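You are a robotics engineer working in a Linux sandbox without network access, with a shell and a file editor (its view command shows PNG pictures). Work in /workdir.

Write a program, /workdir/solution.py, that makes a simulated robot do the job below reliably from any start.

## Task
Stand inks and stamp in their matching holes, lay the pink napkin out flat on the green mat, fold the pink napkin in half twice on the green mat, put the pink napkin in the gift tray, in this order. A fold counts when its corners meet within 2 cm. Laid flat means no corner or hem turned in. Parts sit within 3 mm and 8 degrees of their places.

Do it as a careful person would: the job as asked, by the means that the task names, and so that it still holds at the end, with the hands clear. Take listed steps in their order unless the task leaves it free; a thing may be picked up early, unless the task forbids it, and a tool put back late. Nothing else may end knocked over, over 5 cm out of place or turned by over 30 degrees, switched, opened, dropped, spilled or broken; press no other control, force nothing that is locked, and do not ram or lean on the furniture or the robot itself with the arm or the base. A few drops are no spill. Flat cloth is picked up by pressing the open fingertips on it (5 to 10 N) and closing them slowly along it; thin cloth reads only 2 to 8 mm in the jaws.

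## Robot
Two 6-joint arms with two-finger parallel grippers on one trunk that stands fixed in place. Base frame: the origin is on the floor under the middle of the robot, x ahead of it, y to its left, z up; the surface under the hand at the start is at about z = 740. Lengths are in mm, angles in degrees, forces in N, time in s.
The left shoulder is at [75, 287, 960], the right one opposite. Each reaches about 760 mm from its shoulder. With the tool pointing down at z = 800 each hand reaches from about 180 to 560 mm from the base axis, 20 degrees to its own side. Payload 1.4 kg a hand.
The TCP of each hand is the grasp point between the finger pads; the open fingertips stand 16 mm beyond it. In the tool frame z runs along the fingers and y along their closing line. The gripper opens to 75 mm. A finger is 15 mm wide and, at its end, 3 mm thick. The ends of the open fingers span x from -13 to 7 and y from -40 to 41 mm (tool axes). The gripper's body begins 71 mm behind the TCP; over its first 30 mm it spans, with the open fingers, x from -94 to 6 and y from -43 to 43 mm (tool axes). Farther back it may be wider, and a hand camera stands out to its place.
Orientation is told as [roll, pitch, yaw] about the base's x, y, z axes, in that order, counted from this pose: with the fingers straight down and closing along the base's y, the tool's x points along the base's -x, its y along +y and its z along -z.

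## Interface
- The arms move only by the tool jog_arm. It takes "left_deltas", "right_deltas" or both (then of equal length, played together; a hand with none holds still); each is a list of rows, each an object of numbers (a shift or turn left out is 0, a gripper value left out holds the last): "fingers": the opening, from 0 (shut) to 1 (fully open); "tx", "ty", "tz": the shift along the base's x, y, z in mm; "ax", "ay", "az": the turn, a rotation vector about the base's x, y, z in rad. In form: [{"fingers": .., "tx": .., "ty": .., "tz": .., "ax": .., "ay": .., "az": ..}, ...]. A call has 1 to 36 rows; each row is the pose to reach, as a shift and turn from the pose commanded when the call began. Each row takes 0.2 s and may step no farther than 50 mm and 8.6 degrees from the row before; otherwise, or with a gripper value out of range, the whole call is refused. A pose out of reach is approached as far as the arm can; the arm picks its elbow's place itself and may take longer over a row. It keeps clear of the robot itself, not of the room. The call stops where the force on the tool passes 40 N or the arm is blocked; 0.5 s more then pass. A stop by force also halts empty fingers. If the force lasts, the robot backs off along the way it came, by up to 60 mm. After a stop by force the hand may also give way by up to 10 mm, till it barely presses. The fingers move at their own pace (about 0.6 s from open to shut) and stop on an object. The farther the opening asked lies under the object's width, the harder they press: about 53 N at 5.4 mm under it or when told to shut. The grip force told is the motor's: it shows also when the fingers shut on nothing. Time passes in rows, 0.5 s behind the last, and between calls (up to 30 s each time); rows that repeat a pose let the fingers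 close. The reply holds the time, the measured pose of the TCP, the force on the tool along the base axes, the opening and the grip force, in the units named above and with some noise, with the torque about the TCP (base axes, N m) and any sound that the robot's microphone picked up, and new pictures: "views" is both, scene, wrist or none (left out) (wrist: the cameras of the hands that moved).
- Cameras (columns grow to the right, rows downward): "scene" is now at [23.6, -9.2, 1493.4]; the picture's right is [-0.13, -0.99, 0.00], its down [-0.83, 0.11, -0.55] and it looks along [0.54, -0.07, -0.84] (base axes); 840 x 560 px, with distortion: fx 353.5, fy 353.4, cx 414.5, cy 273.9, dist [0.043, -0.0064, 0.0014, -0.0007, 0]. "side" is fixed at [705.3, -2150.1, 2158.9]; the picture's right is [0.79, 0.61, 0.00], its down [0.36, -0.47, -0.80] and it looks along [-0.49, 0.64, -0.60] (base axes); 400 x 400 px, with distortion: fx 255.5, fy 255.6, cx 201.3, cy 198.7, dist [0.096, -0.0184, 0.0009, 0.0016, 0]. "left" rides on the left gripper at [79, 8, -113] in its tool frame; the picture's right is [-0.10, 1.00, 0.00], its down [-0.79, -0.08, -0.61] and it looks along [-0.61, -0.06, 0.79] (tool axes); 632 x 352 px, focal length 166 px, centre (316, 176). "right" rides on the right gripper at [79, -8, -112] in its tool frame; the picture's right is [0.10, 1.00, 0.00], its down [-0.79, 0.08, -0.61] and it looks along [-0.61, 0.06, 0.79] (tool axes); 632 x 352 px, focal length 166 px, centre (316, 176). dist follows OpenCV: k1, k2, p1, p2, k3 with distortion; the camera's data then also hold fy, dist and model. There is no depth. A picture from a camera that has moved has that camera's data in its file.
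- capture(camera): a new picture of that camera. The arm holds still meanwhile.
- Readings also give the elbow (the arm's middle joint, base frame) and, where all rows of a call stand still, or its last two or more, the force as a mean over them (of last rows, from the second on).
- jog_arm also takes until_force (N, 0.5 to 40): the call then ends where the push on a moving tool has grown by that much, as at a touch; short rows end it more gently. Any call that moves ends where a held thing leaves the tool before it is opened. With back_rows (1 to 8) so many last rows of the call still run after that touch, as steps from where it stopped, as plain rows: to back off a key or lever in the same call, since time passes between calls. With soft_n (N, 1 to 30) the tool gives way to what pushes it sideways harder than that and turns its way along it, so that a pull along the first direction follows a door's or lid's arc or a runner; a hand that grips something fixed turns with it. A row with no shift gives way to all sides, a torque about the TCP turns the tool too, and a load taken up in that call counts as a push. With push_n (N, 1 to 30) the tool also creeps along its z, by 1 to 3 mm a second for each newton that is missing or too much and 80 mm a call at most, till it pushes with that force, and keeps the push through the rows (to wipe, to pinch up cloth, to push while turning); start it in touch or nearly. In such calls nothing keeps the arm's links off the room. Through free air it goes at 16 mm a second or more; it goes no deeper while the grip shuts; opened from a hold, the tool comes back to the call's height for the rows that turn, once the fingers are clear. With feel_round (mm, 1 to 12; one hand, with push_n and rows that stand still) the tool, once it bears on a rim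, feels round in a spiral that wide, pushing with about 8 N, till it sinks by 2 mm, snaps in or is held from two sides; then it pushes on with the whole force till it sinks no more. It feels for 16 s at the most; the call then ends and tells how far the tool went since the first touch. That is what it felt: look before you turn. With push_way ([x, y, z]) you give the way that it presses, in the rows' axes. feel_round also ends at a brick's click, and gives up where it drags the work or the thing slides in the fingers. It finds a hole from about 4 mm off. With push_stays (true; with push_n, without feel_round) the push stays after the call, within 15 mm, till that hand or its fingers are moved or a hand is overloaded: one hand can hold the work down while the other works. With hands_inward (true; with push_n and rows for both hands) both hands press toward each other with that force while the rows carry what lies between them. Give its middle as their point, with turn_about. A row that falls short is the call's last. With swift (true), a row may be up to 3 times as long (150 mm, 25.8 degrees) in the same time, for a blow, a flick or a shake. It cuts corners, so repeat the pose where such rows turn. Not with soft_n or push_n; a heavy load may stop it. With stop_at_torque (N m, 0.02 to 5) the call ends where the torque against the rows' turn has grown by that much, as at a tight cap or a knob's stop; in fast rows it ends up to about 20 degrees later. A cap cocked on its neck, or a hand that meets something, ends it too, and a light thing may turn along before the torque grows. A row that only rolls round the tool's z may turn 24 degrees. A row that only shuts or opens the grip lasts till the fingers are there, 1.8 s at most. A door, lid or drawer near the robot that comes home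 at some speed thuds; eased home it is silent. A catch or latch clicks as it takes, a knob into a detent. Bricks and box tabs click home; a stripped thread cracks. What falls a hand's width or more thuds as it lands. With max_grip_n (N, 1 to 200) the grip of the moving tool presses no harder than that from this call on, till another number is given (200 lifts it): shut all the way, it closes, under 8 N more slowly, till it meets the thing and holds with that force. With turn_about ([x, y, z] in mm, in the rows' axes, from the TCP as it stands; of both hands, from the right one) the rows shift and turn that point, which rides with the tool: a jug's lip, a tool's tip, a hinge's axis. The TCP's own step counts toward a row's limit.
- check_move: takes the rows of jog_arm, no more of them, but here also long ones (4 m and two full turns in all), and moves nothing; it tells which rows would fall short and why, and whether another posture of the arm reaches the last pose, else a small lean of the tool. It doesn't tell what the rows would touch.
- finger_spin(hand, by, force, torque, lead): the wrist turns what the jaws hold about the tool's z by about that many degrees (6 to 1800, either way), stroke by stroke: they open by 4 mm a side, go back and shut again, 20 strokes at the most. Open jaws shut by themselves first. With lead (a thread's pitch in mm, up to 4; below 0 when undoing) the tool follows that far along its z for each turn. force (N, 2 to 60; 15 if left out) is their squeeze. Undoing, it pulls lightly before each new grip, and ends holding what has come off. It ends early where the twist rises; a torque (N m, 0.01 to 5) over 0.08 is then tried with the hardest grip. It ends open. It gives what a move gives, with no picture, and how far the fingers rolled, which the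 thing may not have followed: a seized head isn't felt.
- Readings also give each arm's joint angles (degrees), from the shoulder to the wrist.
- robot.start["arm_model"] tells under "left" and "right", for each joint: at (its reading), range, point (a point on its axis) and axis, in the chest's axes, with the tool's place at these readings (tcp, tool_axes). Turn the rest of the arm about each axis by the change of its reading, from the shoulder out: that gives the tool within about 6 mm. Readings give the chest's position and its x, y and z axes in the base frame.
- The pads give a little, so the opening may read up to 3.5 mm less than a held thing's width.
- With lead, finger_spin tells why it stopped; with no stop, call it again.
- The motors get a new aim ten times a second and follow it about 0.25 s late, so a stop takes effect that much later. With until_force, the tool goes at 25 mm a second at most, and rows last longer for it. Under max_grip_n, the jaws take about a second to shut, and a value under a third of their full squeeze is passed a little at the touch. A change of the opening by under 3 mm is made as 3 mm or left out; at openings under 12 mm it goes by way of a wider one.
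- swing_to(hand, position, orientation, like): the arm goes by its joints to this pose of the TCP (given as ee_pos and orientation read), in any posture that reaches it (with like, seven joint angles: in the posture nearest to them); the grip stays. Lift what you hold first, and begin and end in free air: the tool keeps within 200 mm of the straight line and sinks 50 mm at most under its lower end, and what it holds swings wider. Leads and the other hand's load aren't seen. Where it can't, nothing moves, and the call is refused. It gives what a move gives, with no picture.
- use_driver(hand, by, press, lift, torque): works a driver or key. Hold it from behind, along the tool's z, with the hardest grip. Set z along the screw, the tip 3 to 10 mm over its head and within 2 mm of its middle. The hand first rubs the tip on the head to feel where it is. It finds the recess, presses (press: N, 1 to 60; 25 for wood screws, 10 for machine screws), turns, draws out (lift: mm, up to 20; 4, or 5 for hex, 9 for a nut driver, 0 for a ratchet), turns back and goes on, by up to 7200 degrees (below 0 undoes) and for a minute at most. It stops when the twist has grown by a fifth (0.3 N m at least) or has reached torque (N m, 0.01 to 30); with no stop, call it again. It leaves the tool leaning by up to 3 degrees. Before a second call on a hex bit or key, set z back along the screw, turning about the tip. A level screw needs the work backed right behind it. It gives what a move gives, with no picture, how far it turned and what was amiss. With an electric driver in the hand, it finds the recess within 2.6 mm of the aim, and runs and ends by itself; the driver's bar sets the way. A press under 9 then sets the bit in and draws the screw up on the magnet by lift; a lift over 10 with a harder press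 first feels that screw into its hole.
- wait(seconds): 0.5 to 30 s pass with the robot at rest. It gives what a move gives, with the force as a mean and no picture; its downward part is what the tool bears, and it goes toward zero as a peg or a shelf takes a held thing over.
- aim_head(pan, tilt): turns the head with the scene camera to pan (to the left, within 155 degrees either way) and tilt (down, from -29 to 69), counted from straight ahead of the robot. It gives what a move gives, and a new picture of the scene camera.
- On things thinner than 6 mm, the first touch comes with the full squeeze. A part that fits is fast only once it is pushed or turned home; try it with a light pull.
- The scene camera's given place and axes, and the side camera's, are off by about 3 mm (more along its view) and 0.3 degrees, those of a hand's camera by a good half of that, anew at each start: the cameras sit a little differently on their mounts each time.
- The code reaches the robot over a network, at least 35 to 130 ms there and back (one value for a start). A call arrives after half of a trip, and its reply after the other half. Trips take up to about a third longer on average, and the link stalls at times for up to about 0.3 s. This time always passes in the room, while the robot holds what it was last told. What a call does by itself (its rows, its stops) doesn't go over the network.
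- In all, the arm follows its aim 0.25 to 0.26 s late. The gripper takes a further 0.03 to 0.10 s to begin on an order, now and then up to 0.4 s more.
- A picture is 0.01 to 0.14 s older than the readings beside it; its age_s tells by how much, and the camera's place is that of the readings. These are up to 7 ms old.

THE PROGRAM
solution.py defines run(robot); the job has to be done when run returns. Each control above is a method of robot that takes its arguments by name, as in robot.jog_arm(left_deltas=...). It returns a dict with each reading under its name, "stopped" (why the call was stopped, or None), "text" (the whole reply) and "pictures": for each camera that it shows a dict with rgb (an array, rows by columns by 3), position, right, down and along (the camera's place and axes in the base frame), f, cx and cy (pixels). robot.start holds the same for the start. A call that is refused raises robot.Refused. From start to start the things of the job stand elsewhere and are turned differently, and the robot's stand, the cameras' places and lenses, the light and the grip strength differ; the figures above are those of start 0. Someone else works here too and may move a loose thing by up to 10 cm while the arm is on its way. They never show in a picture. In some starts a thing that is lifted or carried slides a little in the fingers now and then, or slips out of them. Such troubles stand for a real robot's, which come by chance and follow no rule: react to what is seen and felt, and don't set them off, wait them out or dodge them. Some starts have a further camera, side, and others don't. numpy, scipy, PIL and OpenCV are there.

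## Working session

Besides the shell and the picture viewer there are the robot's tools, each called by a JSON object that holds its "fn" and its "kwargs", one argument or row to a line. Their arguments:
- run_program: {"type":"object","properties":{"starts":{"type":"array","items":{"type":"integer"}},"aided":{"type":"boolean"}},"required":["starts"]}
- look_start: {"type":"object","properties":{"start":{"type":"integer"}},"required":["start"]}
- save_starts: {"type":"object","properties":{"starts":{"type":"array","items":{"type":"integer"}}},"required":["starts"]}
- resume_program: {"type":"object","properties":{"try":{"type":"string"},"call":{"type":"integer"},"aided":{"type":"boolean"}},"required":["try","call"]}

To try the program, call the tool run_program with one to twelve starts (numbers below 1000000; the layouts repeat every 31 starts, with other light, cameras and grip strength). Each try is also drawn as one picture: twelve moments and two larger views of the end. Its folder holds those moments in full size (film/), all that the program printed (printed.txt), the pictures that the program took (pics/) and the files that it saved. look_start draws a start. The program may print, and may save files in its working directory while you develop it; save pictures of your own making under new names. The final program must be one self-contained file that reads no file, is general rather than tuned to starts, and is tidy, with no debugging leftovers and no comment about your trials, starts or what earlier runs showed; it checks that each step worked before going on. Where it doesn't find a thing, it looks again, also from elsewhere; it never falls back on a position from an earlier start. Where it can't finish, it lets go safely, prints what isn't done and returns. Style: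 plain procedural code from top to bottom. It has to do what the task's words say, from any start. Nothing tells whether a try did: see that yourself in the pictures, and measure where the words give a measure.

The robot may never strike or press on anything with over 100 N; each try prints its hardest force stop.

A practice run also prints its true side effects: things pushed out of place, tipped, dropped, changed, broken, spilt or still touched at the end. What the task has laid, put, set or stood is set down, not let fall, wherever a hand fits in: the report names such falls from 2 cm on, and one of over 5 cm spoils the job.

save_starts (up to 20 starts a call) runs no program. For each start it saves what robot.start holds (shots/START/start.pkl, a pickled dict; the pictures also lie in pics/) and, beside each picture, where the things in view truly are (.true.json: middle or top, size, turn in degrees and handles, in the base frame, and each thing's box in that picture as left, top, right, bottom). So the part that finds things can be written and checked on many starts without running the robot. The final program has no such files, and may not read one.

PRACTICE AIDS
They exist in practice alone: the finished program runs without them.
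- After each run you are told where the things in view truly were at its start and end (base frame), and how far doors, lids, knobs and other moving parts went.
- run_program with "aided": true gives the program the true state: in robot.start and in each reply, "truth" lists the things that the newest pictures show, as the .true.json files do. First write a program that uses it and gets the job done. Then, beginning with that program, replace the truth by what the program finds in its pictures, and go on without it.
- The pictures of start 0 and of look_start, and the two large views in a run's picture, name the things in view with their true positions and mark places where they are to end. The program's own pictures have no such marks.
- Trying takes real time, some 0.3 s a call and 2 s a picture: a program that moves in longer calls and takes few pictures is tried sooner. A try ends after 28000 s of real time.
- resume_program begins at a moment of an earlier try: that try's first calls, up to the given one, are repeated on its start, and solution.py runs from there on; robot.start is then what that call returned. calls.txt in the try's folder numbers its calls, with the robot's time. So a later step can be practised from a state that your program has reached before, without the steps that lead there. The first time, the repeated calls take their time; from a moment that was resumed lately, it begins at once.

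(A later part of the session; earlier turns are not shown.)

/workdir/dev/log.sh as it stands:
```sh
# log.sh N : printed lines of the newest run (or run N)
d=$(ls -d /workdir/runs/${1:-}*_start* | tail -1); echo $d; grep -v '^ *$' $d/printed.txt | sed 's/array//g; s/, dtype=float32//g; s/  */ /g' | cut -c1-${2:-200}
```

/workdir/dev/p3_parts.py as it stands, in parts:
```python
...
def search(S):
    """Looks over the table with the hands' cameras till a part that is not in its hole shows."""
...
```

```bash
cd /workdir; python3 dev/sumr.py 090; for s in 2 4 8 9 12 14 18 19 31 47 48 38; do echo "== $s"; grep -h -E "\] (fold [0-9]|before|hanging|touched|laid|JUDGE|nip)" runs/090_start$s/printed.txt | sed 's/array//g; s/  */ /g; s/^\[[0-9]* [0-9]*s r[0-9]*\] //; s/, /,/g; s/ area [0-9]* sides \[[0-9 ]*\]//' | cut -c1-175 | head -18; done
```

```text
2: SETBACK brown parts@r395 No.31 o.61 h51 s23 I23 p9 i10 X8 X9 c6 <fold1 11 159x320 r1200> <fold2 29 158x170 r1347> <pressed 34 159x170 r1376> <tray 31 159x171 r1485> <home 31 153x173 r1524> ho.32 o.46 h.46 STOP h.65 STOP STOP h29 o.41 o34 s17 I10 p8 i8 Done.
4: parts@r385 No.28 o10 i9 p8 I6 C6 <fold1 5 160x321 r857> <fold2 16 162x163 r989> <pressed 17 162x163 r1008> <tray 18 161x163 r1128> <home 18 157x167 r1175> ho.35 o.28 o.49 STOP h14 I12 p12 i5 STOP <fold1 30 167x330 r1947> fo.52 h.46 STOP STOP STOP STOP h.49 STOP STOP h.54 o.78 STOP h6 I5 Done.
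8: parts@r384 No.33 STOP o.71 STOP h28 s8 I10 p8 i9 C7 <fold1 5 157x321 r1176> STOP STOP <fold2 50 167x186 r1343> fo.27 o.44 o.69 h19 I12 p7 i6 C7 <fold1 20 157x323 r2151> STOP STOP STOP <fold2 256 158x271 r2318> fo.42 STOP o16 i16 p9 I11 C8 STOP STOP STOP STOP STOP
9: SETBACK brown parts@r440 No.20 o.27 STOP o.71 h16 I19 p19 i6 c7 STOP <fold1 19 157x322 r1206> <fold2 308 161x312 r1311> STOP <fold2 310 160x313 r1455> <fold2 294 159x307 r1572> fo.48 h.51 h.43 STOP o.65 h17 I10 p9 i8 c8 C8 s7 i6 p6 I6 C6 <fold1 15 155x319 r2638>
12: parts@r385 No.29 o.58 h28 STOP STOP s24 i20 p17 I17 c6 <fold1 9 160x319 r1104> <fold2 42 164x181 r1255> fo.26 STOP o.40 STOP o.58 STOP h11 I10 p9 i7 X6 X6 <fold1 11 159x321 r1869> STOP <fold2 30 163x164 r2037> <pressed 29 163x163 r2069> <tray 29 163x163 r2127> <tray 25 162x165 r2199> <home 25 162x170 r2232> Done.
14: parts@r345 No.23 o.63 STOP STOP h22 I22 p17 i18 c8 X9 X9 C4 <fold1 5 158x320 r1025> STOP <fold2 22 166x170 r1184> <pressed 21 166x169 r1207> <tray 18 165x169 r1293> <home 18 164x169 r1324> STOP ho.28 o.66 h7 I6 p6 i5 <fold1 7 159x320 r1892> <fold2 19 163x165 r2022> <pressed 22 164x165 r2046> <tray 15 162x162 r2149> <home 14 161x162 r2178> Done.
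18: SETBACK brown parts@r365 No.28 o.38 o.26 o52 s13 I12 p13 i8 c8 STOP <fold1 21 159x319 r1319> <fold2 30 163x170 r1482> <pressed 30 162x170 r1504> <tray 24 160x164 r1611> <home 24 158x167 r1656> ho.46 STOP STOP STOP h.66 STOP STOP h14 i10 p6 I6 STOP <fold1 12 160x320 r2207> STOP <fold2 288 169x292 r2322> fo.46 h7 i7 p6 I7 C5 <fold1 13 159x321 r2641> Done.
19: parts@r375 No.27 o30 s10 I8 p8 i6 C6 STOP <fold1 2 158x317 r968> STOP <fold2 20 162x171 r1125> <pressed 19 162x171 r1152> <tray 24 160x164 r1260> <home 24 159x164 r1300> ho.29 o.36 STOP STOP o56 s17 I15 p15 i15 C14 c14 s14 I8 p10 i10 C9 c10 s10 I10 p11 i11 C10 c10 s11 I8 p9 i9 Done.
31: parts@r354 No.25 o.26 STOP o35 STOP s21 I19 p7 i7 C6 <fold1 7 159x322 r1106> STOP STOP <fold2 19 161x168 r1268> <pressed 20 160x169 r1295> <tray 17 161x166 r1389> <home 17 163x169 r1428> ho.38 o.52 STOP h9 I8 p8 i8 X8 X8 C7 c7 <fold1 40 168x321 r2135> STOP <fold2 282 167x296 r2276> fo.47 h.50 STOP h.49 h24 I16 p9 i9 Done.
38: parts@r349 No.27 o.71 STOP h25 I24 i23 p24 C22 c24 STOP s12 I12 p6 i7 C6 <fold1 12 158x320 r1129> STOP <fold2 8 165x166 r1274> <pressed 9 162x167 r1304> <tray 7 162x166 r1419> <home 8 162x163 r1456> ho.31 o.62 h.78 h33 STOP STOP s8 I8 STOP p8 p6 i5 <fold1 2 160x318 r2285> <fold2 25 165x167 r2403> <pressed 25 165x167 r2426> <tray 23 162x164 r2532> <home 24 158x166 r2566> Done.
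47: parts@r391 No.28 STOP STOP o.21 STOP o.26 STOP o.63 o.79 h61 s61 s.77 h23 I12 p13 p8 i8 c9 s32 I23 p23 i23 c13 X14 STOP s25 I28 p27 i26 c23 STOP s19 I13 p14
48: parts@r361 No.22 o.22 o.31 o.54 h18 i18 p14 I14 C8 c10 X11 X12 s14 i14 p7 I6 <fold1 7 158x320 r1554> <fold2 299 161x312 r1672> <fold2 29 165x167 r1812> <pressed 31 165x168 r1838> <tray 29 162x170 r1891> <tray 26 162x179 r1962> <home 26 167x179 r2001> Done.
== 2
fold 24 [417. -78.4 0.7] [345. 5. -47.] {'left': [136.0,-90.0,1.0],'right': [-136.0,90.0,1.0]} (270,167,36)
before [[147,153,-157,-161],[161,-152,-161,142]] [13 1 2 5] [24.0,24.0] [[0,-1,2],[2,0,6]]
hanging [[290,279,269,262],[153,-154,-160,144]] [25 29 16 14] [1.8,1.8] [[0,1,-7],[0,-1,-4]]
touched [[173,173,180,167],[155,-156,-163,149]] [3 4 1 1] [1.8,1.8] [[-3,2,-8],[-1,1,-4]]
laid [[136,136,144,140],[158,-154,-161,151]] [10 2 1 1] [1.8,1.8] [[0,0,1],[-2,0,-1]]
JUDGE fold1 [312 311 10 11 318 305] rect [159 320] [[136,136,144,140],[158,-154,-161,151]] [10 2 1 1]
fold 15 [385.7 -41.3 42.7] [380. -20. -10.] {'left': [58.0,-90.0,32.0],'right': [-58.0,90.0,16.0]} (300,156,44)
before [[160,-152,-158,154],[-74,-75,-83,-77]] [10 2 1 1] [25.7,25.7] [[0,-1,0],[1,2,-2]]
hanging [[331,284,282,305],[-75,-86,-92,-73]] [30 35 29 23] [2.4,2.9] [[1,1,-1],[-2,-1,-4]]
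touched [[173,138,144,161],[-85,-91,-96,-83]] [7 8 2 1] [2.4,2.9] [[-2,1,-8],[-2,-2,-6]]
laid [[128,111,118,129],[-77,-93,-92,-77]] [16 4 6 1] [2.4,2.9] [[-4,0,-5],[-2,-3,-3]]
JUDGE fold2 [29 20 7 19 24 25] rect [158 170] [[128,111,118,129],[-74,-93,-92,-77]] [20 5 7 1]
JUDGE pressed [34 20 7 23 30 24] rect [159 170] [[124,109,116,128],[-72,-94,-94,-78]] [24 3 4 1]
nip 25 [367.6 53.3 -55.2] 2.2 [14.9 2.2] 32 [[-9.0,-8.0,-9.0,-10.0],[-2.0,-2.0,-2.0,-2.0]]
JUDGE tray [31 19 6 20 27 23] rect [159 171] [[77,80,84,81],[-12,-39,-35,-16]] [24 8 10 4]
JUDGE home [31 19 5 21 28 23] rect [153 173] [[100,127,124,106],[132,125,130,135]] [25 9 10 5]
== 4
fold 27 [ 418.7 -115.3 -0.7] [345.5 5.7 -47. ] {'left': [138.0,-90.0,7.0],'right': [-138.0,90.0,1.0]} (270,167,36)
before [[-157,-159,155,159],[-161,156,154,-152]] [4 1 1 1] [24.0,24.0] [[-1,4,1],[0,0,3]]
hanging [[264,265,268,300],[-164,151,149,-150]] [22 10 20 28] [2.1,1.9] [[-2,2,-8],[1,-1,-2]]
touched [[177,181,180,183],[-172,144,144,-164]] [1 1 2 6] [2.1,1.9] [[-13,10,-22],[-3,-1,-4]]
laid [[146,136,133,147],[-160,158,155,-155]] [1 1 2 2] [2.1,1.9] [[-5,0,-4],[-1,-1,0]]
JUDGE fold1 [318 310 4 5 316 312] rect [160 321] [[146,136,133,147],[-160,158,155,-155]] [1 1 2 2]
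fold 20 [386.1 -41.8 45. ] [380. -19.3 0. ] {'left': [59.0,-90.0,36.0],'right': [-59.0,90.0,16.0]} (300,156,44)
before [[-161,158,155,-155],[-78,-79,-75,-79]] [1 1 2 2] [22.1,22.1] [[3,-1,-1],[2,2,0]]
hanging [[301,322,322,278],[-64,-74,-76,-68]] [ 7 23 30 19] [2.9,2.7] [[2,-2,4],[-1,-1,-5]]
touched [[174,160,160,157],[-76,-84,-83,-78]] [1 1 3 1] [2.9,2.7] [[-4,2,-8],[-5,-1,-10]]
laid [[137,124,121,122],[-70,-79,-77,-74]] [1 2 3 1] [2.9,2.7] [[-7,2,-6],[-3,2,-4]]
JUDGE fold2 [15 3 3 14 16 5] rect [162 163] [[136,123,121,122],[-70,-79,-77,-74]] [1 2 3 1]
JUDGE pressed [15 4 3 14 17 6] rect [162 163] [[136,123,120,122],[-71,-80,-78,-74]] [1 2 3 1]
nip 25 [348.4 52.7 -42.5] 1.9 [17.3 2. ] 19 [[-8.0,-9.0,-10.0,-7.0],[-0.0,-1.0,-1.0,-1.0]]
JUDGE tray [15 5 5 13 18 5] rect [161 163] [[93,90,85,86],[-19,-34,-35,-30]] [5 7 8 5]
JUDGE home [15 6 5 12 18 5] rect [157 167] [[13,29,31,25],[193,195,191,191]] [6 7 8 5]
fold 26 [432.7 -84.1 -1.3] [345.5 5.7 -47. ] {'left': [136.0,-90.0,7.0],'right': [-136.0,90.0,1.0]} (270,167,36)
before [[151,149,-157,-154],[-157,157,152,-154]] [ 1 9 4 12] [0.0,0.0] [[-5,1,2],[-1,-1,0]]
== 8
fold 14 [480.2 29.1 -0.8] [403.3 54.4 -43. ] {'left': [138.0,-90.0,1.0],'right': [-138.0,90.0,1.0]} (270,167,36)
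before [[-159,-160,153,152],[-160,154,157,-156]] [6 1 1 1] [24.0,24.0] [[-2,-2,3],[0,1,4]]
hanging [[270,270,272,277],[-157,152,157,-156]] [21 15 27 33] [2.0,1.9] [[0,1,-1],[1,3,-1]]
touched [[172,173,187,173],[-165,148,150,-164]] [-1 1 2 7] [2.0,1.9] [[-6,-1,-9],[0,2,1]]
JUDGE fold1 [314 314 5 3 317 311] rect [157 321] [[167,148,144,166],[-155,159,162,-152]] [-1 1 2 0]
fold 23 [462.6 -2.7 50.5] [380. -25.6 -10. ] {'left': [57.0,-90.0,40.0],'right': [-57.0,90.0,12.0]} (300,156,44)
before [[-159,156,159,-155],[-75,-76,-72,-74]] [-1 1 2 0] [26.0,25.9] [[2,-1,0],[2,-1,-1]]
hanging [[280,308,303,288],[-59,-72,-76,-75]] [ 1 19 29 17] [2.3,2.6] [[-8,0,-15],[-7,-1,-11]]
touched [[200,172,162,165],[-56,-66,-76,-75]] [1 2 5 2] [2.3,2.6] [[-10,0,-13],[-6,4,-11]]
laid [[158,131,118,128],[-43,-58,-75,-68]] [1 4 2 1] [2.3,2.6] [[-3,-2,-1],[-3,7,-6]]
JUDGE fold2 [31 11 19 38 50 9] rect [167 186] [[158,132,119,128],[-43,-59,-74,-68]] [1 4 2 1]
fold 14 [485.1 32. 0. ] [403.3 54.4 -43. ] {'left': [137.0,-90.0,1.0],'right': [-137.0,90.0,1.0]} (270,167,36)
before [[-157,155,156,-157],[-162,-151,150,150]] [ 1 3 1 11] [24.0,24.0] [[-6,2,-1],[-2,0,-3]]
hanging [[262,291,260,242],[-167,-150,148,137]] [18 25 13 1] [1.8,1.8] [[-6,3,-21],[-3,2,-7]]
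touched [[183,183,166,172],[-167,-154,148,141]] [4 5 1 1] [1.8,1.8] [[-10,4,-14],[-4,3,-3]]
JUDGE fold1 [ 13 20 307 311 320 298] rect [157 323] [[170,167,125,144],[-153,-140,165,158]] [5 5 3 1]
fold 29 [460.8 2.3 52.4] [380. -25.6 -10. ] {'left': [58.0,-90.0,40.0],'right': [-58.0,90.0,8.0]} (300,156,44)
before [[-162,-149,158,150],[-78,-76,-63,-81]] [5 5 3 1] [25.9,25.9] [[1,-2,1],[3,0,0]]
== 9
fold 12 [424. -9.5 -1.8] [348.8 61.8 -43. ] {'left': [137.0,-90.0,1.0],'right': [-137.0,90.0,1.0]} (300,167,36)
before [[-162,154,157,-140],[150,159,-155,-143]] [3 1 2 1] [23.9,23.9] [[0,-1,15],[4,0,3]]
hanging [[285,297,319,296],[149,146,-158,-148]] [ 8 17 23 31] [1.8,1.5] [[-4,0,-10],[-3,1,-6]]
touched [[191,194,188,173],[147,148,-161,-149]] [ 1 1 1 11] [1.7,1.5] [[-5,-2,-11],[-3,-1,-7]]
JUDGE fold1 [ 1 19 313 300 312 301] rect [157 322] [[158,159,168,153],[157,158,-155,-143]] [1 2 7 7]
fold 15 [411.8 0.4 49.3] [380. -38.2 10. ] {'left': [56.0,-90.0,36.0],'right': [-56.0,90.0,4.0]} (300,156,44)
before [[156,157,-156,-144],[-77,-78,-74,-59]] [1 2 7 7] [25.8,25.6] [[1,-1,0],[2,-1,0]]
JUDGE fold2 [ 5 18 303 298 308 292] rect [161 312] [[208,204,-35,-36],[70,66,-121,-102]] [1 1 5 6]
fold 15 [411.8 0.5 50. ] [380. -38.2 10. ] {'left': [58.0,-90.0,36.0],'right': [-58.0,90.0,4.0]} (300,156,44)
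before [[154,149,-154,-143],[-81,-82,-71,-56]] [1 1 5 6] [69.4,70.4] [[4,-1,0],[2,0,0]]
JUDGE fold2 [ 6 18 304 299 310 293] rect [160 313] [[210,205,-35,-35],[67,62,-125,-106]] [1 1 5 7]
fold 15 [413.1 -3.7 50.6] [380. -38.2 10. ] {'left': [57.0,-90.0,36.0],'right': [-57.0,90.0,4.0]} (300,156,44)
before [[155,148,-156,-144],[-82,-82,-68,-54]] [1 1 5 7] [69.6,69.7] [[-3,1,-5],[-2,0,-6]]
JUDGE fold2 [ 2 18 292 284 294 282] rect [159 307] [[206,204,-37,-36],[41,41,-126,-107]] [1 2 5 6]
fold 12 [429.1 18. -1.6] [348.8 61.8 -43. ] {'left': [137.0,-90.0,1.0],'right': [-137.0,90.0,1.0]} (300,167,36)
before [[-157,154,158,-153],[-158,-151,154,154]] [1 5 1 8] [23.9,23.9] [[0,5,-2],[0,2,-2]]
hanging [[309,321,301,294],[-162,-151,148,148]] [17 37 15 11] [2.2,2.2] [[-3,3,-12],[0,3,-4]]
touched [[191,177,186,175],[-160,-153,146,150]] [1 7 1 1] [2.2,2.2] [[-4,5,-10],[-3,0,-8]]
== 12
fold 19 [486.3 35.1 0.7] [411.5 50.7 -43. ] {'left': [138.0,-90.0,1.0],'right': [-138.0,90.0,1.0]} (240,167,36)
before [[156,-157,-161,156],[156,148,-156,-157]] [9 6 1 1] [24.0,24.0] [[0,-2,5],[-1,-3,-2]]
hanging [[249,225,242,253],[151,134,-166,-159]] [18 9 15 20] [1.8,2.2] [[-4,-1,-11],[-3,-2,-6]]
touched [[184,178,176,179],[149,142,-167,-163]] [ 1 1 -1 -1] [1.8,2.2] [[-6,-2,-10],[-3,-2,-2]]
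laid [[135,137,147,148],[159,151,-158,-154]] [9 3 2 3] [1.8,2.2] [[-5,-2,-5],[-2,-3,-5]]
JUDGE fold1 [ 9 4 309 312 316 304] rect [160 319] [[135,137,147,149],[159,151,-158,-154]] [8 3 2 3]
fold 16 [457.9 4.5 48.7] [380. -29.3 0. ] {'left': [58.0,-90.0,36.0],'right': [-58.0,90.0,4.0]} (300,156,44)
before [[159,151,-158,-154],[-74,-76,-77,-79]] [8 3 2 3] [25.8,22.3] [[2,-3,2],[-3,-2,-2]]
hanging [[305,294,288,287],[-85,-73,-61,-72]] [25 19 -1 11] [2.5,2.7] [[0,1,-6],[-4,-6,-13]]
touched [[163,163,177,156],[-91,-79,-66,-74]] [9 3 1 1] [2.5,2.5] [[-3,1,-7],[-7,-1,-11]]
laid [[108,120,137,122],[-101,-85,-69,-77]] [6 2 1 1] [2.5,2.5] [[-2,-2,-3],[-5,-1,-7]]
JUDGE fold2 [20 17 22 27 42 7] rect [164 181] [[108,120,137,122],[-100,-84,-69,-77]] [6 2 1 1]
fold 18 [494.1 33.8 1.9] [396.5 65.7 -43. ] {'left': [137.0,-90.0,1.0],'right': [-137.0,90.0,1.0]} (270,167,36)
before [[153,-160,-158,154],[-161,-141,161,148]] [ 3 11 1 6] [24.0,24.0] [[-1,-2,-2],[-1,0,0]]
hanging [[284,270,254,280],[-164,-153,150,140]] [21 17 3 12] [1.9,2.2] [[-4,0,-17],[-1,0,-6]]
touched [[176,169,182,185],[-164,-157,148,139]] [ 0 -1 1 1] [1.9,2.2] [[-9,1,-14],[0,1,0]]
laid [[144,143,133,134],[-160,-151,161,150]] [1 1 5 7] [1.9,2.2] [[-9,-2,-9],[-3,-1,-3]]
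JUDGE fold1 [ 7 11 311 308 318 300] rect [159 321] [[143,143,133,135],[-159,-151,160,149]] [1 1 5 7]
== 14
fold 12 [429.1 -23.8 -1.6] [348.3 56.9 -43. ] {'left': [136.0,-90.0,1.0],'right': [-136.0,90.0,1.0]} (300,167,36)
before [[153,-157,-159,156],[161,154,-157,-148]] [1 5 5 1] [24.0,24.0] [[1,4,-1],[-1,-4,-1]]
hanging [[301,296,285,294],[148,145,-160,-159]] [12 4 22 29] [1.7,1.8] [[-1,0,-16],[-1,-1,-4]]
touched [[190,186,191,189],[146,146,-164,-163]] [1 1 1 4] [1.7,1.8] [[-7,-2,-11],[-4,-5,-7]]
laid [[133,135,138,135],[155,153,-163,-158]] [1 1 1 2] [1.7,1.8] [[-9,1,-10],[-3,-1,-1]]
JUDGE fold1 [ 1 5 315 312 316 311] rect [158 320] [[134,135,138,135],[154,153,-163,-158]] [1 1 1 2]
fold 14 [388. 11.5 48. ] [380. -23.1 -10. ] {'left': [57.0,-90.0,36.0],'right': [-57.0,90.0,8.0]} (300,156,44)
before [[159,158,-158,-153],[-77,-78,-75,-73]] [1 1 1 2] [25.7,25.8] [[2,3,-2],[2,-3,-3]]
hanging [[310,310,306,300],[-85,-72,-70,-72]] [42 20 15 27] [2.4,2.6] [[-2,0,-3],[1,-4,-1]]
touched [[162,180,172,157],[-86,-74,-74,-75]] [8 1 3 2] [2.4,2.6] [[-7,0,-9],[-3,0,-7]]
laid [[124,141,141,126],[-73,-60,-58,-64]] [1 3 2 1] [2.4,2.6] [[-8,-1,-3],[-1,3,-4]]
JUDGE fold2 [21 15 1 8 22 15] rect [166 170] [[124,141,141,126],[-73,-59,-58,-64]] [1 4 3 1]
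JUDGE pressed [21 16 1 8 21 16] rect [166 169] [[125,142,142,126],[-72,-59,-58,-64]] [1 3 2 1]
nip 25 [365.1 57.2 -51.4] 1.6 [15. 1.7] 21 [[-7.0,-4.0,-4.0,-4.0],[1.0,-0.0,-0.0,0.0]]
JUDGE tray [18 14 1 4 18 14] rect [165 169] [[100,103,103,101],[-1,17,17,3]] [6 8 7 5]
JUDGE home [18 13 1 4 17 13] rect [164 169] [[31,25,25,29],[123,140,140,128]] [5 7 6 4]
fold 12 [446.2 9.8 1.5] [348.3 56.9 -43. ] {'left': [138.0,-90.0,1.0],'right': [-138.0,90.0,1.0]} (300,167,36)
before [[-157,-158,153,153],[155,-153,-159,154]] [1 1 6 1] [0.0,0.0] [[-1,0,2],[2,0,1]]
== 18
fold 24 [431. -85.5 -1.3] [348. 4.1 -47. ] {'left': [137.0,-90.0,1.0],'right': [-137.0,90.0,1.0]} (270,167,36)
before [[157,-151,-159,153],[-157,-147,156,156]] [ 1 17 1 2] [24.0,24.0] [[0,1,5],[1,0,3]]
hanging [[286,258,268,284],[-163,-145,147,147]] [26 25 10 21] [1.9,1.6] [[-2,-1,-9],[-1,1,-3]]
touched [[186,162,178,180],[-164,-151,150,147]] [1 1 1 1] [1.9,1.6] [[-7,-1,-8],[-4,2,-6]]
laid [[147,132,132,133],[-159,-145,157,153]] [1 1 2 5] [1.9,1.6] [[-8,-1,-7],[-2,-1,-2]]
JUDGE fold1 [ 21 4 301 312 316 297] rect [159 319] [[147,132,132,133],[-159,-145,157,153]] [1 1 2 5]
fold 12 [388.8 -44.8 46. ] [380. -20.9 0. ] {'left': [59.0,-90.0,32.0],'right': [-59.0,90.0,8.0]} (300,156,44)
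before [[-160,-145,156,153],[-75,-61,-77,-78]] [1 1 2 5] [25.9,25.7] [[0,-3,-2],[1,0,-1]]
hanging [[292,309,311,319],[-76,-60,-92,-89]] [20 31 39 43] [3.5,3.0] [[1,0,0],[0,-4,-4]]
touched [[161,160,151,151],[-82,-68,-95,-91]] [ 1 11 8 10] [3.5,3.0] [[-5,0,-9],[-4,-3,-10]]
laid [[124,115,109,109],[-80,-64,-93,-89]] [ 4 13 5 7] [3.5,3.0] [[-6,-2,-5],[-2,1,-4]]
JUDGE fold2 [20 4 30 17 19 26] rect [163 170] [[124,115,109,109],[-80,-64,-93,-89]] [ 4 13 5 7]
JUDGE pressed [20 4 30 17 20 26] rect [162 170] [[124,115,108,109],[-80,-64,-93,-89]] [ 4 13 5 7]
nip 25 [358.9 52.8 -47.5] 1.6 [16.1 0.7] 30 [[-6.0,-6.0,-6.0,-6.0],[-1.0,-1.0,-1.0,-1.0]]
JUDGE tray [23 3 24 19 19 20] rect [160 164] [[102,81,94,91],[-1,1,-18,-16]] [ 7 17 11 12]
JUDGE home [22 5 24 18 19 19] rect [158 167] [[-52,-39,-34,-35],[179,163,187,182]] [ 6 15 9 10]
fold 24 [ 428.5 -106.1 0.1] [348. 4.1 -47. ] {'left': [137.0,-90.0,1.0],'right': [-137.0,90.0,1.0]} (270,167,36)
before [[157,146,-156,-155],[-157,150,157,-157]] [1 1 1 1] [0.0,0.0] [[-2,0,1],[-3,1,5]]
== 19
fold 12 [425.2 -71.2 -0.1] [350.7 51.2 -47. ] {'left': [138.0,-90.0,1.0],'right': [-138.0,90.0,1.0]} (300,167,36)
before [[154,-158,-161,155],[154,160,-155,-153]] [1 1 1 1] [24.1,24.1] [[0,-1,2],[1,1,1]]
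hanging [[287,288,314,324],[142,149,-159,-156]] [22 6 25 31] [1.7,1.7] [[0,1,-10],[2,1,1]]
touched [[145,143,186,186],[147,155,-149,-152]] [3 1 1 1] [1.7,1.7] [[-5,-2,-8],[-3,0,-6]]
JUDGE fold1 [ 2 1 311 308 309 310] rect [158 317] [[154,154,170,169],[155,157,-153,-153]] [1 1 1 2]
fold 12 [408.4 -14.2 45.9] [380. -33.8 0. ] {'left': [58.0,-90.0,32.0],'right': [-58.0,90.0,8.0]} (300,156,44)
before [[154,156,-155,-154],[-75,-75,-75,-74]] [1 1 1 2] [25.8,25.8] [[2,-1,0],[1,0,0]]
hanging [[304,308,295,294],[-75,-71,-69,-70]] [40 19 19 23] [2.5,3.6] [[1,1,0],[1,-6,-3]]
touched [[158,178,173,164],[-80,-74,-71,-71]] [5 1 1 1] [2.5,3.6] [[-7,0,-8],[-5,-3,-13]]
laid [[113,132,130,128],[-80,-73,-69,-69]] [1 3 2 1] [2.5,3.6] [[-7,-1,-7],[-3,0,-6]]
JUDGE fold2 [20 2 4 18 20 6] rect [162 171] [[113,132,130,128],[-80,-73,-69,-69]] [1 3 2 1]
JUDGE pressed [19 3 4 17 19 6] rect [162 171] [[113,131,130,127],[-79,-73,-69,-69]] [2 3 2 1]
nip 25 [362.6 46.5 -47.4] 7.8 [10.8 -2.2] 19 [[-9.0,-7.0,-4.0,-3.0],[1.0,1.0,-2.0,-2.0]]
JUDGE tray [24 2 7 20 21 9] rect [160 164] [[87,97,101,102],[6,28,23,21]] [8 9 6 5]
JUDGE home [24 2 7 19 20 9] rect [159 164] [[-30,-11,-18,-20],[21,5,4,4]] [7 7 5 4]
== 31
fold 36 [526.6 -24.5 -0.7] [435.6 9.9 -43. ] {'left': [137.0,-90.0,1.0],'right': [-137.0,90.0,1.0]} (210,167,36)
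before [[153,-159,-155,155],[153,151,-162,-154]] [1 9 3 1] [24.0,24.0] [[-3,-1,3],[2,3,2]]
hanging [[216,207,210,230],[154,151,-156,-149]] [39 27 19 24] [1.9,1.9] [[2,-1,4],[2,1,-3]]
touched [[170,176,171,174],[150,146,-162,-157]] [1 0 1 3] [1.9,1.9] [[-3,-1,-7],[0,7,2]]
laid [[133,138,148,149],[158,156,-157,-151]] [1 1 1 1] [1.9,1.9] [[-4,2,-4],[3,1,-2]]
JUDGE fold1 [ 5 7 313 309 316 306] rect [159 322] [[133,138,147,149],[158,156,-158,-151]] [1 1 1 1]
fold 32 [482.8 -35.5 48.8] [400. -50.1 0. ] {'left': [58.0,-90.0,40.0],'right': [-58.0,90.0,4.0]} (300,156,44)
before [[157,154,-159,-152],[-72,-77,-77,-79]] [1 1 1 1] [25.9,25.9] [[3,0,3],[2,-2,1]]
hanging [[315,315,307,283],[-78,-69,-69,-75]] [37 17 9 27] [2.4,2.7] [[-1,-1,-2],[0,-1,0]]
touched [[171,185,182,161],[-74,-66,-67,-74]] [2 1 1 1] [2.4,2.7] [[-7,2,-11],[-2,1,-12]]
laid [[124,139,139,122],[-75,-67,-70,-77]] [1 2 1 1] [2.4,2.7] [[-5,0,-5],[-2,3,-7]]
JUDGE fold2 [17 18 3 2 15 19] rect [161 168] [[124,139,139,122],[-75,-67,-70,-77]] [1 2 1 1]
JUDGE pressed [18 18 3 2 17 20] rect [160 169] [[122,138,138,121],[-76,-67,-70,-78]] [1 2 1 1]
nip 25 [373. 26.7 -43.9] 1.9 [15.4 1.3] 20 [[-10.0,-9.0,-9.0,-9.0],[-1.0,-1.0,-2.0,-1.0]]
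JUDGE tray [17 14 2 4 16 16] rect [161 166] [[82,89,90,86],[-32,-16,-18,-32]] [7 6 6 6]
JUDGE home [16 15 2 5 14 17] rect [163 169] [[61,73,72,65],[67,79,77,64]] [7 6 6 6]
fold 38 [540.3 -22.8 0.1] [435.6 9.9 -43. ] {'left': [134.0,-90.0,7.0],'right': [-134.0,90.0,1.0]} (210,167,36)
before [[-154,-154,150,142],[163,-148,-160,130]] [ 1 15 8 1] [24.0,24.0] [[0,4,-4],[-1,5,-1]]
== 47
== 48
fold 11 [407.3 78.5 0.5] [329.4 55.6 -43. ] {'left': [137.0,-90.0,1.0],'right': [-137.0,90.0,1.0]} (300,167,36)
before [[-157,146,156,-153],[-151,-148,155,154]] [ 1 1 2 10] [0.0,0.0] [[0,0,2],[-2,2,2]]
hanging [[302,314,306,281],[-159,-155,146,139]] [20 32 3 3] [1.8,2.0] [[-3,-1,-20],[0,3,-3]]
touched [[171,172,183,175],[-156,-151,150,150]] [-1 0 1 1] [1.8,2.0] [[-5,-1,-10],[-2,0,-7]]
laid [[140,141,137,137],[-154,-149,157,155]] [1 1 8 1] [1.8,2.0] [[-6,0,-7],[-2,3,0]]
JUDGE fold1 [ 5 7 305 309 310 304] rect [158 320] [[140,141,137,137],[-154,-149,157,155]] [1 1 8 1]
fold 12 [374.4 12.1 48. ] [380. -24.4 0. ] {'left': [57.0,-90.0,36.0],'right': [-57.0,90.0,4.0]} (300,156,44)
before [[-154,-149,156,155],[-74,-75,-77,-77]] [1 1 8 1] [25.7,26.0] [[2,0,0],[1,1,-1]]
JUDGE fold2 [ 19 7 280 295 299 276] rect [161 312] [[-59,-44,153,151],[-128,-116,83,80]] [2 1 8 1]
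fold 12 [374.5 6.1 44.6] [380. -24.4 0. ] {'left': [58.0,-90.0,36.0],'right': [-58.0,90.0,4.0]} (300,156,44)
before [[-149,-130,150,147],[-76,-78,-74,-75]] [2 1 8 1] [69.7,70.2] [[3,0,0],[0,-1,-1]]
hanging [[291,295,313,299],[-79,-79,-78,-69]] [24 38 31 26] [2.4,3.5] [[3,3,0],[1,-4,-5]]
touched [[154,136,158,158],[-84,-83,-80,-76]] [1 8 3 1] [2.4,3.5] [[-3,3,-5],[-3,-3,-8]]
laid [[127,103,128,130],[-78,-80,-73,-69]] [ 1 8 12 1] [2.4,3.5] [[-7,2,-5],[-1,0,-5]]
JUDGE fold2 [25 11 26 9 12 29] rect [165 167] [[127,103,128,130],[-78,-80,-73,-69]] [ 1 8 12 1]
JUDGE pressed [26 8 25 10 10 31] rect [165 168] [[125,99,124,129],[-79,-76,-71,-69]] [1 5 7 1]
nip 25 [353.6 50.1 -43.9] 0.0 [17.1 1.6] 29 [[-4.0,-4.0,-4.0,-4.0],[-1.0,1.0,0.0,0.0]]
JUDGE tray [25 8 24 10 11 29] rect [162 170] [[357,350,348,347],[137,113,137,142]] [1 5 8 1]
== 38
fold 19 [421.6 -21.7 -0.3] [345.3 58.2 -43. ] {'left': [138.0,-90.0,7.0],'right': [-138.0,90.0,1.0]} (300,167,36)
before [[158,-158,-160,151],[157,158,-156,-149]] [1 4 1 7] [23.9,23.9] [[2,0,2],[-1,-3,3]]
hanging [[309,308,299,308],[158,156,-153,-148]] [30 24 16 30] [2.1,1.7] [[-1,-1,2],[-1,1,-4]]
touched [[177,167,186,186],[152,153,-161,-154]] [1 1 1 9] [2.1,1.7] [[-9,1,-9],[-5,-2,-7]]
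laid [[136,134,144,138],[157,157,-159,-151]] [1 1 1 9] [2.1,1.7] [[-6,-1,-6],[-4,0,-1]]
JUDGE fold1 [ 2 12 316 307 315 308] rect [158 320] [[136,134,144,138],[157,157,-159,-151]] [1 1 1 9]
fold 20 [388.7 12.5 48.5] [380. -26.8 0. ] {'left': [58.0,-90.0,36.0],'right': [-58.0,90.0,16.0]} (300,156,44)
before [[158,159,-157,-149],[-77,-75,-77,-71]] [1 1 1 9] [26.0,25.6] [[0,0,0],[1,0,-1]]
hanging [[312,311,282,279],[-91,-84,-83,-73]] [33 26 26 34] [2.5,3.6] [[-4,1,-11],[1,0,1]]
touched [[172,174,168,155],[-79,-73,-74,-71]] [1 1 1 1] [2.5,3.6] [[-5,3,-8],[-6,-1,-10]]
laid [[128,132,132,125],[-73,-67,-68,-67]] [1 2 1 0] [2.5,3.6] [[-6,0,-6],[-3,2,-7]]
JUDGE fold2 [7 7 1 6 6 8] rect [165 166] [[128,133,132,125],[-73,-67,-68,-67]] [2 1 1 1]
JUDGE pressed [7 7 2 5 4 9] rect [162 167] [[128,133,131,124],[-71,-66,-68,-68]] [2 1 1 0]
nip 25 [349.6 50.7 -42.1] 2.1 [17.1 0.7] 8 [[-7.0,-7.0,-6.0,-6.0],[0.0,0.0,0.0,1.0]]
JUDGE tray [5 4 3 5 4 7] rect [162 166] [[90,93,94,93],[5,9,6,2]] [9 8 7 5]
JUDGE home [5 4 4 5 4 8] rect [162 163] [[129,125,129,133],[171,176,175,174]] [8 7 7 5]
fold 19 [432.8 -47.8 -3.7] [345.3 58.2 -43. ] {'left': [137.0,-90.0,7.0],'right': [-137.0,90.0,1.0]} (300,167,36)
before [[154,153,-160,-156],[155,-157,-148,155]] [7 1 1 1] [0.0,0.0] [[1,-1,2],[-1,-1,4]]
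```

```bash
cd /workdir; cat > dev/t45.py <<'E'
import glob,re,sys,ast,numpy as np
for d in sorted(sum([glob.glob('/workdir/runs/%s_start*'%r) for r in sys.argv[1:]],[])):
    L=[re.sub(r'^\[\d+ \d+s r\d+\] ','',l.rstrip()) for l in open(d+'/printed.txt') if l.strip()]
    for i,l in enumerate(L):
        if l.startswith('fold ') and "'left': [5" in l or l.startswith('fold ') and "'left': [6" in l:
            print('==',d[-11:],re.search(r"\{.*\}",l).group(0))
            B=None
            for m in L[i+1:]:
                if m.startswith(('before','pinched','hanging','laid')):
                    C=np.array(ast.literal_eval(re.search(r'\[\[.*?\]\]',m).group(0)))
                    if B is None:
                        B=C;z=np.array(re.search(r'\]\] \[([ \d-]+)\]',m).group(1).split(),int)
                        near=np.argsort(B[0])[:2];far=np.argsort(B[0])[2:]
                        # order: near a, near b, far a, far b  (a, b = layers)
                        fa=[k for k in far if (k-near[0])%2][0];fb=[k for k in far if k!=fa][0];o=[near[0],near[1],fa,fb]
                        print('   before ',B[:,o].tolist(),z[o])
                    elif m.startswith('pinched'): print('   pinched',(C-B)[:,o].tolist(),re.search(r'\[[\d.]+, [\d.]+\]',m[m.index(']]'):]).group(0))
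                    elif m.startswith('laid'): print('   laid   ',C[:,o].tolist(),np.array(re.search(r'\]\] \[([ \d-]+)\]',m).group(1).split(),int)[o])
                elif m.startswith('pinch '): print('   ',m[:8],m[m.index(')]')+2:].replace(' ',''))
                elif m.startswith('stopped'): print('    ',m[20:100])
                elif m.startswith('centred'): print('   ',m,end='')
                elif m.startswith('JUDGE'): break
E
python3 dev/t45.py 090 | cut -c1-230
```

```text
== 090_start12 {'left': [58.0, -90.0, 36.0], 'right': [-58.0, 90.0, 4.0]}
   before  [[-158, -154, 151, 159], [-77, -79, -76, -74]] [2 3 3 8]
    centred left 160.6 170.6    centred right 155.2 161.6    pinch 70 [[[-3,-1],[2,7]],[[-3,-2],[-2,-1]]][2.5,2.7]
   pinched [[25, 30, -27, -47], [4, 0, -4, -16]] [2.5, 2.7]
   laid    [[137, 122, 120, 108], [-69, -77, -85, -101]] [1 1 2 6]
== 090_start12 {'left': [58.0, -90.0, 36.0], 'right': [-58.0, 90.0, 4.0]}
   before  [[-159, -151, 149, 160], [-74, -74, -79, -77]] [1 1 7 5]
    centred left 166.2 166.9    centred right 159.5 164.6     row 13 (right hand): the held thing left the tool; the commanded pose is now the
    pinch 70 [[[-3,-2],[0,3]],[[-3,-1],[1,0]]][2.2,2.7]
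   pinched [[36, 25, -47, -50], [-9, -3, -14, -20]] [2.2, 2.7]
   laid    [[120, 126, 98, 114], [-83, -74, -87, -90]] [ 3 12 14 11]
== 090_start14 {'left': [57.0, -90.0, 36.0], 'right': [-57.0, 90.0, 8.0]}
   before  [[-158, -153, 158, 159], [-75, -73, -78, -77]] [1 2 1 1]
    centred left 164.4 176.7    centred right 158.6 161.3     row 4 (right hand): the held thing left the tool; the commanded pose is now the 
    pinch 70 [[[1,0],[1,-1]]][2.4,2.6]
   pinched [[25, 30, -33, -48], [8, 5, 1, -7]] [2.4, 2.6]
   laid    [[141, 126, 141, 124], [-58, -64, -60, -73]] [2 1 3 1]
== 090_start14 {'left': [58.0, -90.0, 36.0], 'right': [-58.0, 90.0, 4.0]}
   before  [[-159, -154, 153, 158], [-76, -78, -74, -73]] [5 1 4 6]
    centred left 165.3 164.9    centred right 158.3 164.4    pinch 70 [[[-2,-1],[0,1]]][2.8,3.8]
   pinched [[35, 31, -40, -33], [-4, -2, -8, -7]] [2.8, 3.8]
   laid    [[131, 134, 118, 134], [-78, -74, -80, -72]] [ 1  5  3 11]
== 090_start18 {'left': [59.0, -90.0, 32.0], 'right': [-59.0, 90.0, 8.0]}
   before  [[-160, -145, 153, 156], [-75, -61, -78, -77]] [1 1 5 2]
    centred left 169.6 167.8    centred right 159.4 160.6    pinch 70 [[[-3,-3],[0,-1]],[[0,-4],[2,2]],[[-1,-1],[1,-1]]][3.5,3.0]
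   pinched [[38, 33, -49, -48], [-6, -3, -15, -18]] [3.5, 3.0]
   laid    [[124, 115, 109, 109], [-80, -64, -89, -93]] [ 4 13  7  5]
== 090_start18 {'left': [59.0, -90.0, 36.0], 'right': [-59.0, 90.0, 4.0]}
   before  [[-161, -158, 146, 158], [-71, -73, -79, -77]] [3 3 1 1]
    centred left 161.2 165.0    centred right 161.1 161.3     row 13 (right hand): the held thing left the tool; the commanded pose is now the
    pinch 70 [[[0,-4],[2,1]],[[-3,-2],[3,3]],[[0,-1],[2,-2]]][2.4,7.8]
== 090_start18 {'left': [59.0, -90.0, 32.0], 'right': [-59.0, 90.0, 8.0]}
   before  [[-160, -155, 147, 161], [-75, -76, -77, -79]] [3 3 2 1]
    centred left 160.5 164.9    centred right 161.6 163.4== 090_start19 {'left': [58.0, -90.0, 32.0], 'right': [-58.0, 90.0, 8.0]}
   before  [[-155, -154, 156, 154], [-75, -74, -75, -75]] [1 2 1 1]
    centred left 161.1 171.4    centred right 156.9 160.1     row 9 (right hand): the held thing left the tool; the commanded pose is now the 
    pinch 70 [[[-5,-2],[3,3]],[[0,-2],[-1,-1]],[[1,-1],[1,0]]][2.5,3.9]
   pinched [[31, 33, -37, -50], [-2, -2, -9, -14]] [2.5, 3.9]
   laid    [[130, 128, 132, 113], [-69, -69, -73, -80]] [2 1 3 1]
== /090_start2 {'left': [58.0, -90.0, 32.0], 'right': [-58.0, 90.0, 16.0]}
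   before  [[-158, -152, 154, 160], [-83, -75, -77, -74]] [ 1  2  1 10]
    centred left 160.4 155.8    centred right 162.9 169.5    pinch 70 [[[-4,4],[-2,0]],[[-2,2],[-2,-1]]][2.4,2.9]
   pinched [[43, 43, -32, -38], [-8, -10, 0, -3]] [2.4, 2.9]
   laid    [[118, 111, 129, 128], [-92, -93, -77, -77]] [ 6  4  1 16]
== 090_start31 {'left': [58.0, -90.0, 40.0], 'right': [-58.0, 90.0, 4.0]}
   before  [[-159, -152, 154, 157], [-77, -79, -77, -72]] [1 1 1 1]
    centred left 163.8 166.7    centred right 156.1 162.5     row 9 (right hand): the held thing left the tool; the commanded pose is now the 
     row 4 (left hand): the held thing left the tool; the commanded pose is now the m
    pinch 70 [[[-5,-1],[3,3]],[[-1,0],[0,0]]][2.4,2.7]
   pinched [[20, 25, -20, -33], [12, 9, 8, 0]] [2.4, 2.7]
   laid    [[139, 122, 139, 124], [-70, -77, -67, -75]] [1 1 2 1]
== 090_start31 {'left': [59.0, -90.0, 40.0], 'right': [-59.0, 82.0, 4.0]}
   before  [[-157, -150, 145, 153], [-80, -41, -58, -70]] [7 1 2 5]
    centred left 155.2 164.5    centred right 163.9 109.1     row 14 (right hand): the held thing left the tool; the commanded pose is now the
    pinch 70 [[[-7,-2],[3,3]],[[1,-2],[2,0]]][8.6,2.7]
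== 090_start38 {'left': [58.0, -90.0, 36.0], 'right': [-58.0, 90.0, 16.0]}
   before  [[-157, -149, 159, 158], [-77, -71, -75, -77]] [1 9 1 1]
    centred left 167.1 164.7    centred right 157.4 164.3     row 9 (right hand): the held thing left the tool; the commanded pose is now the 
    pinch 70 [[[-5,0],[-1,1]],[[1,2],[0,2]]][2.5,3.8]
   pinched [[34, 34, -33, -32], [0, 0, -1, 1]] [2.5, 3.8]
   laid    [[132, 125, 132, 128], [-68, -67, -67, -73]] [1 0 2 1]
== 090_start38 {'left': [59.0, -90.0, 40.0], 'right': [-59.0, 90.0, 12.0]}
   before  [[-156, -155, 156, 154], [-76, -75, -76, -76]] [4 3 8 7]
    centred left 160.5 155.9    centred right 161.0 158.1    pinch 70 [[[-3,0],[0,1]]][4.0,2.7]
   pinched [[30, 29, -51, -34], [4, 1, -20, -8]] [4.0, 2.7]
   laid    [[125, 129, 117, 131], [-78, -77, -87, -67]] [1 1 9 9]
== /090_start4 {'left': [59.0, -90.0, 36.0], 'right': [-59.0, 90.0, 16.0]}
   before  [[-161, -155, 158, 155], [-78, -79, -79, -75]] [1 2 1 2]
    centred left 158.1 156.9    centred right 160.0 159.6    pinch 70 [[[-4,1],[1,-1]]][2.9,2.7]
   pinched [[25, 30, -33, -34], [7, 4, -4, -5]] [2.9, 2.7]
   laid    [[137, 122, 124, 121], [-70, -74, -79, -77]] [1 1 2 3]
== 090_start48 {'left': [57.0, -90.0, 36.0], 'right': [-57.0, 90.0, 4.0]}
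   before  [[-154, -149, 155, 156], [-74, -75, -77, -77]] [1 1 1 8]
    centred left 172.6 176.2    centred right 156.6 160.7    pinch 70 [[[0,0],[0,-1]]][11.2,2.4]
== 090_start48 {'left': [58.0, -90.0, 36.0], 'right': [-58.0, 90.0, 4.0]}
   before  [[-149, -130, 147, 150], [-76, -78, -75, -74]] [2 1 1 8]
    centred left 168.4 165.8    centred right 149.6 155.5    pinch 70 [[[-2,0],[2,1]]][2.4,3.5]
   pinched [[29, 24, -23, -27], [-9, -8, -3, -5]] [2.4, 3.5]
   laid    [[127, 103, 130, 128], [-78, -80, -69, -73]] [ 1  8  1 12]
== /090_start8 {'left': [57.0, -90.0, 40.0], 'right': [-57.0, 90.0, 12.0]}
   before  [[-159, -155, 156, 159], [-75, -74, -76, -72]] [-1  0  1  2]
    centred left 159.7 168.6    centred right 158.0 160.2     row 12 (right hand): the held thing left the tool; the commanded pose is now the
     row 1 (left hand): the held thing left the tool; the commanded pose is now the m
    pinch 70 [[[-3,-1],[3,7]],[[-1,-2],[0,-1]]][2.4,2.6]
   pinched [[15, 29, -34, -56], [14, 5, -2, -12]] [2.4, 2.6]
   laid    [[158, 128, 131, 118], [-43, -68, -58, -75]] [1 1 4 2]
== /090_start8 {'left': [58.0, -90.0, 40.0], 'right': [-58.0, 90.0, 8.0]}
   before  [[-162, -149, 150, 158], [-78, -76, -81, -63]] [5 5 1 3]
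    centred left 169.3 169.5    centred right 161.0 158.8     row 9 (left hand): the held thing left the tool; the commanded pose is now the m
     row 4 (left hand): the held thing left the tool; the commanded pose is now the m
    pinch 70 [[[-4,-2],[4,3]],[[-2,-4],[2,1]],[[-2,-1],[2,1]]][2.2,7.8]
     row 2 (right hand): the held thing left the tool; the commanded pose is now the 
== /090_start9 {'left': [56.0, -90.0, 36.0], 'right': [-56.0, 90.0, 4.0]}
   before  [[-156, -144, 157, 156], [-74, -59, -78, -77]] [7 7 2 1]
    centred left 176.9 178.9    centred right 164.5 159.9    pinch 70 [[[-2,-5],[2,3]],[[-1,-3],[1,3]],[[-1,-1],[1,1]]][12.7,2.7]
== /090_start9 {'left': [58.0, -90.0, 36.0], 'right': [-58.0, 90.0, 4.0]}
   before  [[-154, -143, 149, 154], [-71, -56, -82, -81]] [5 6 1 1]
    centred left 167.0 168.8    centred right 160.4 154.5     row 9 (left hand): the held thing left the tool; the commanded pose is now the m
    pinch 70 [[[-2,-6],[3,2]],[[-1,-2],[3,2]],[[-1,-1],[2,2]]][12.7,2.5]
== /090_start9 {'left': [57.0, -90.0, 36.0], 'right': [-57.0, 90.0, 4.0]}
   before  [[-156, -144, 148, 155], [-68, -54, -82, -82]] [5 7 1 1]
    centred left 163.9 169.4    centred right 161.5 157.2    pinch 70 [[[-2,-5],[5,6]],[[-2,-3],[2,-1]],[[0,-2],[1,-2]]][14.0,3.6]
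== /090_start9 {'left': [53.0, -90.0, 40.0], 'right': [-53.0, 90.0, 4.0]}
   before  [[-159, -151, 158, 155], [-74, -61, -68, -70]] [1 2 1 5]
```

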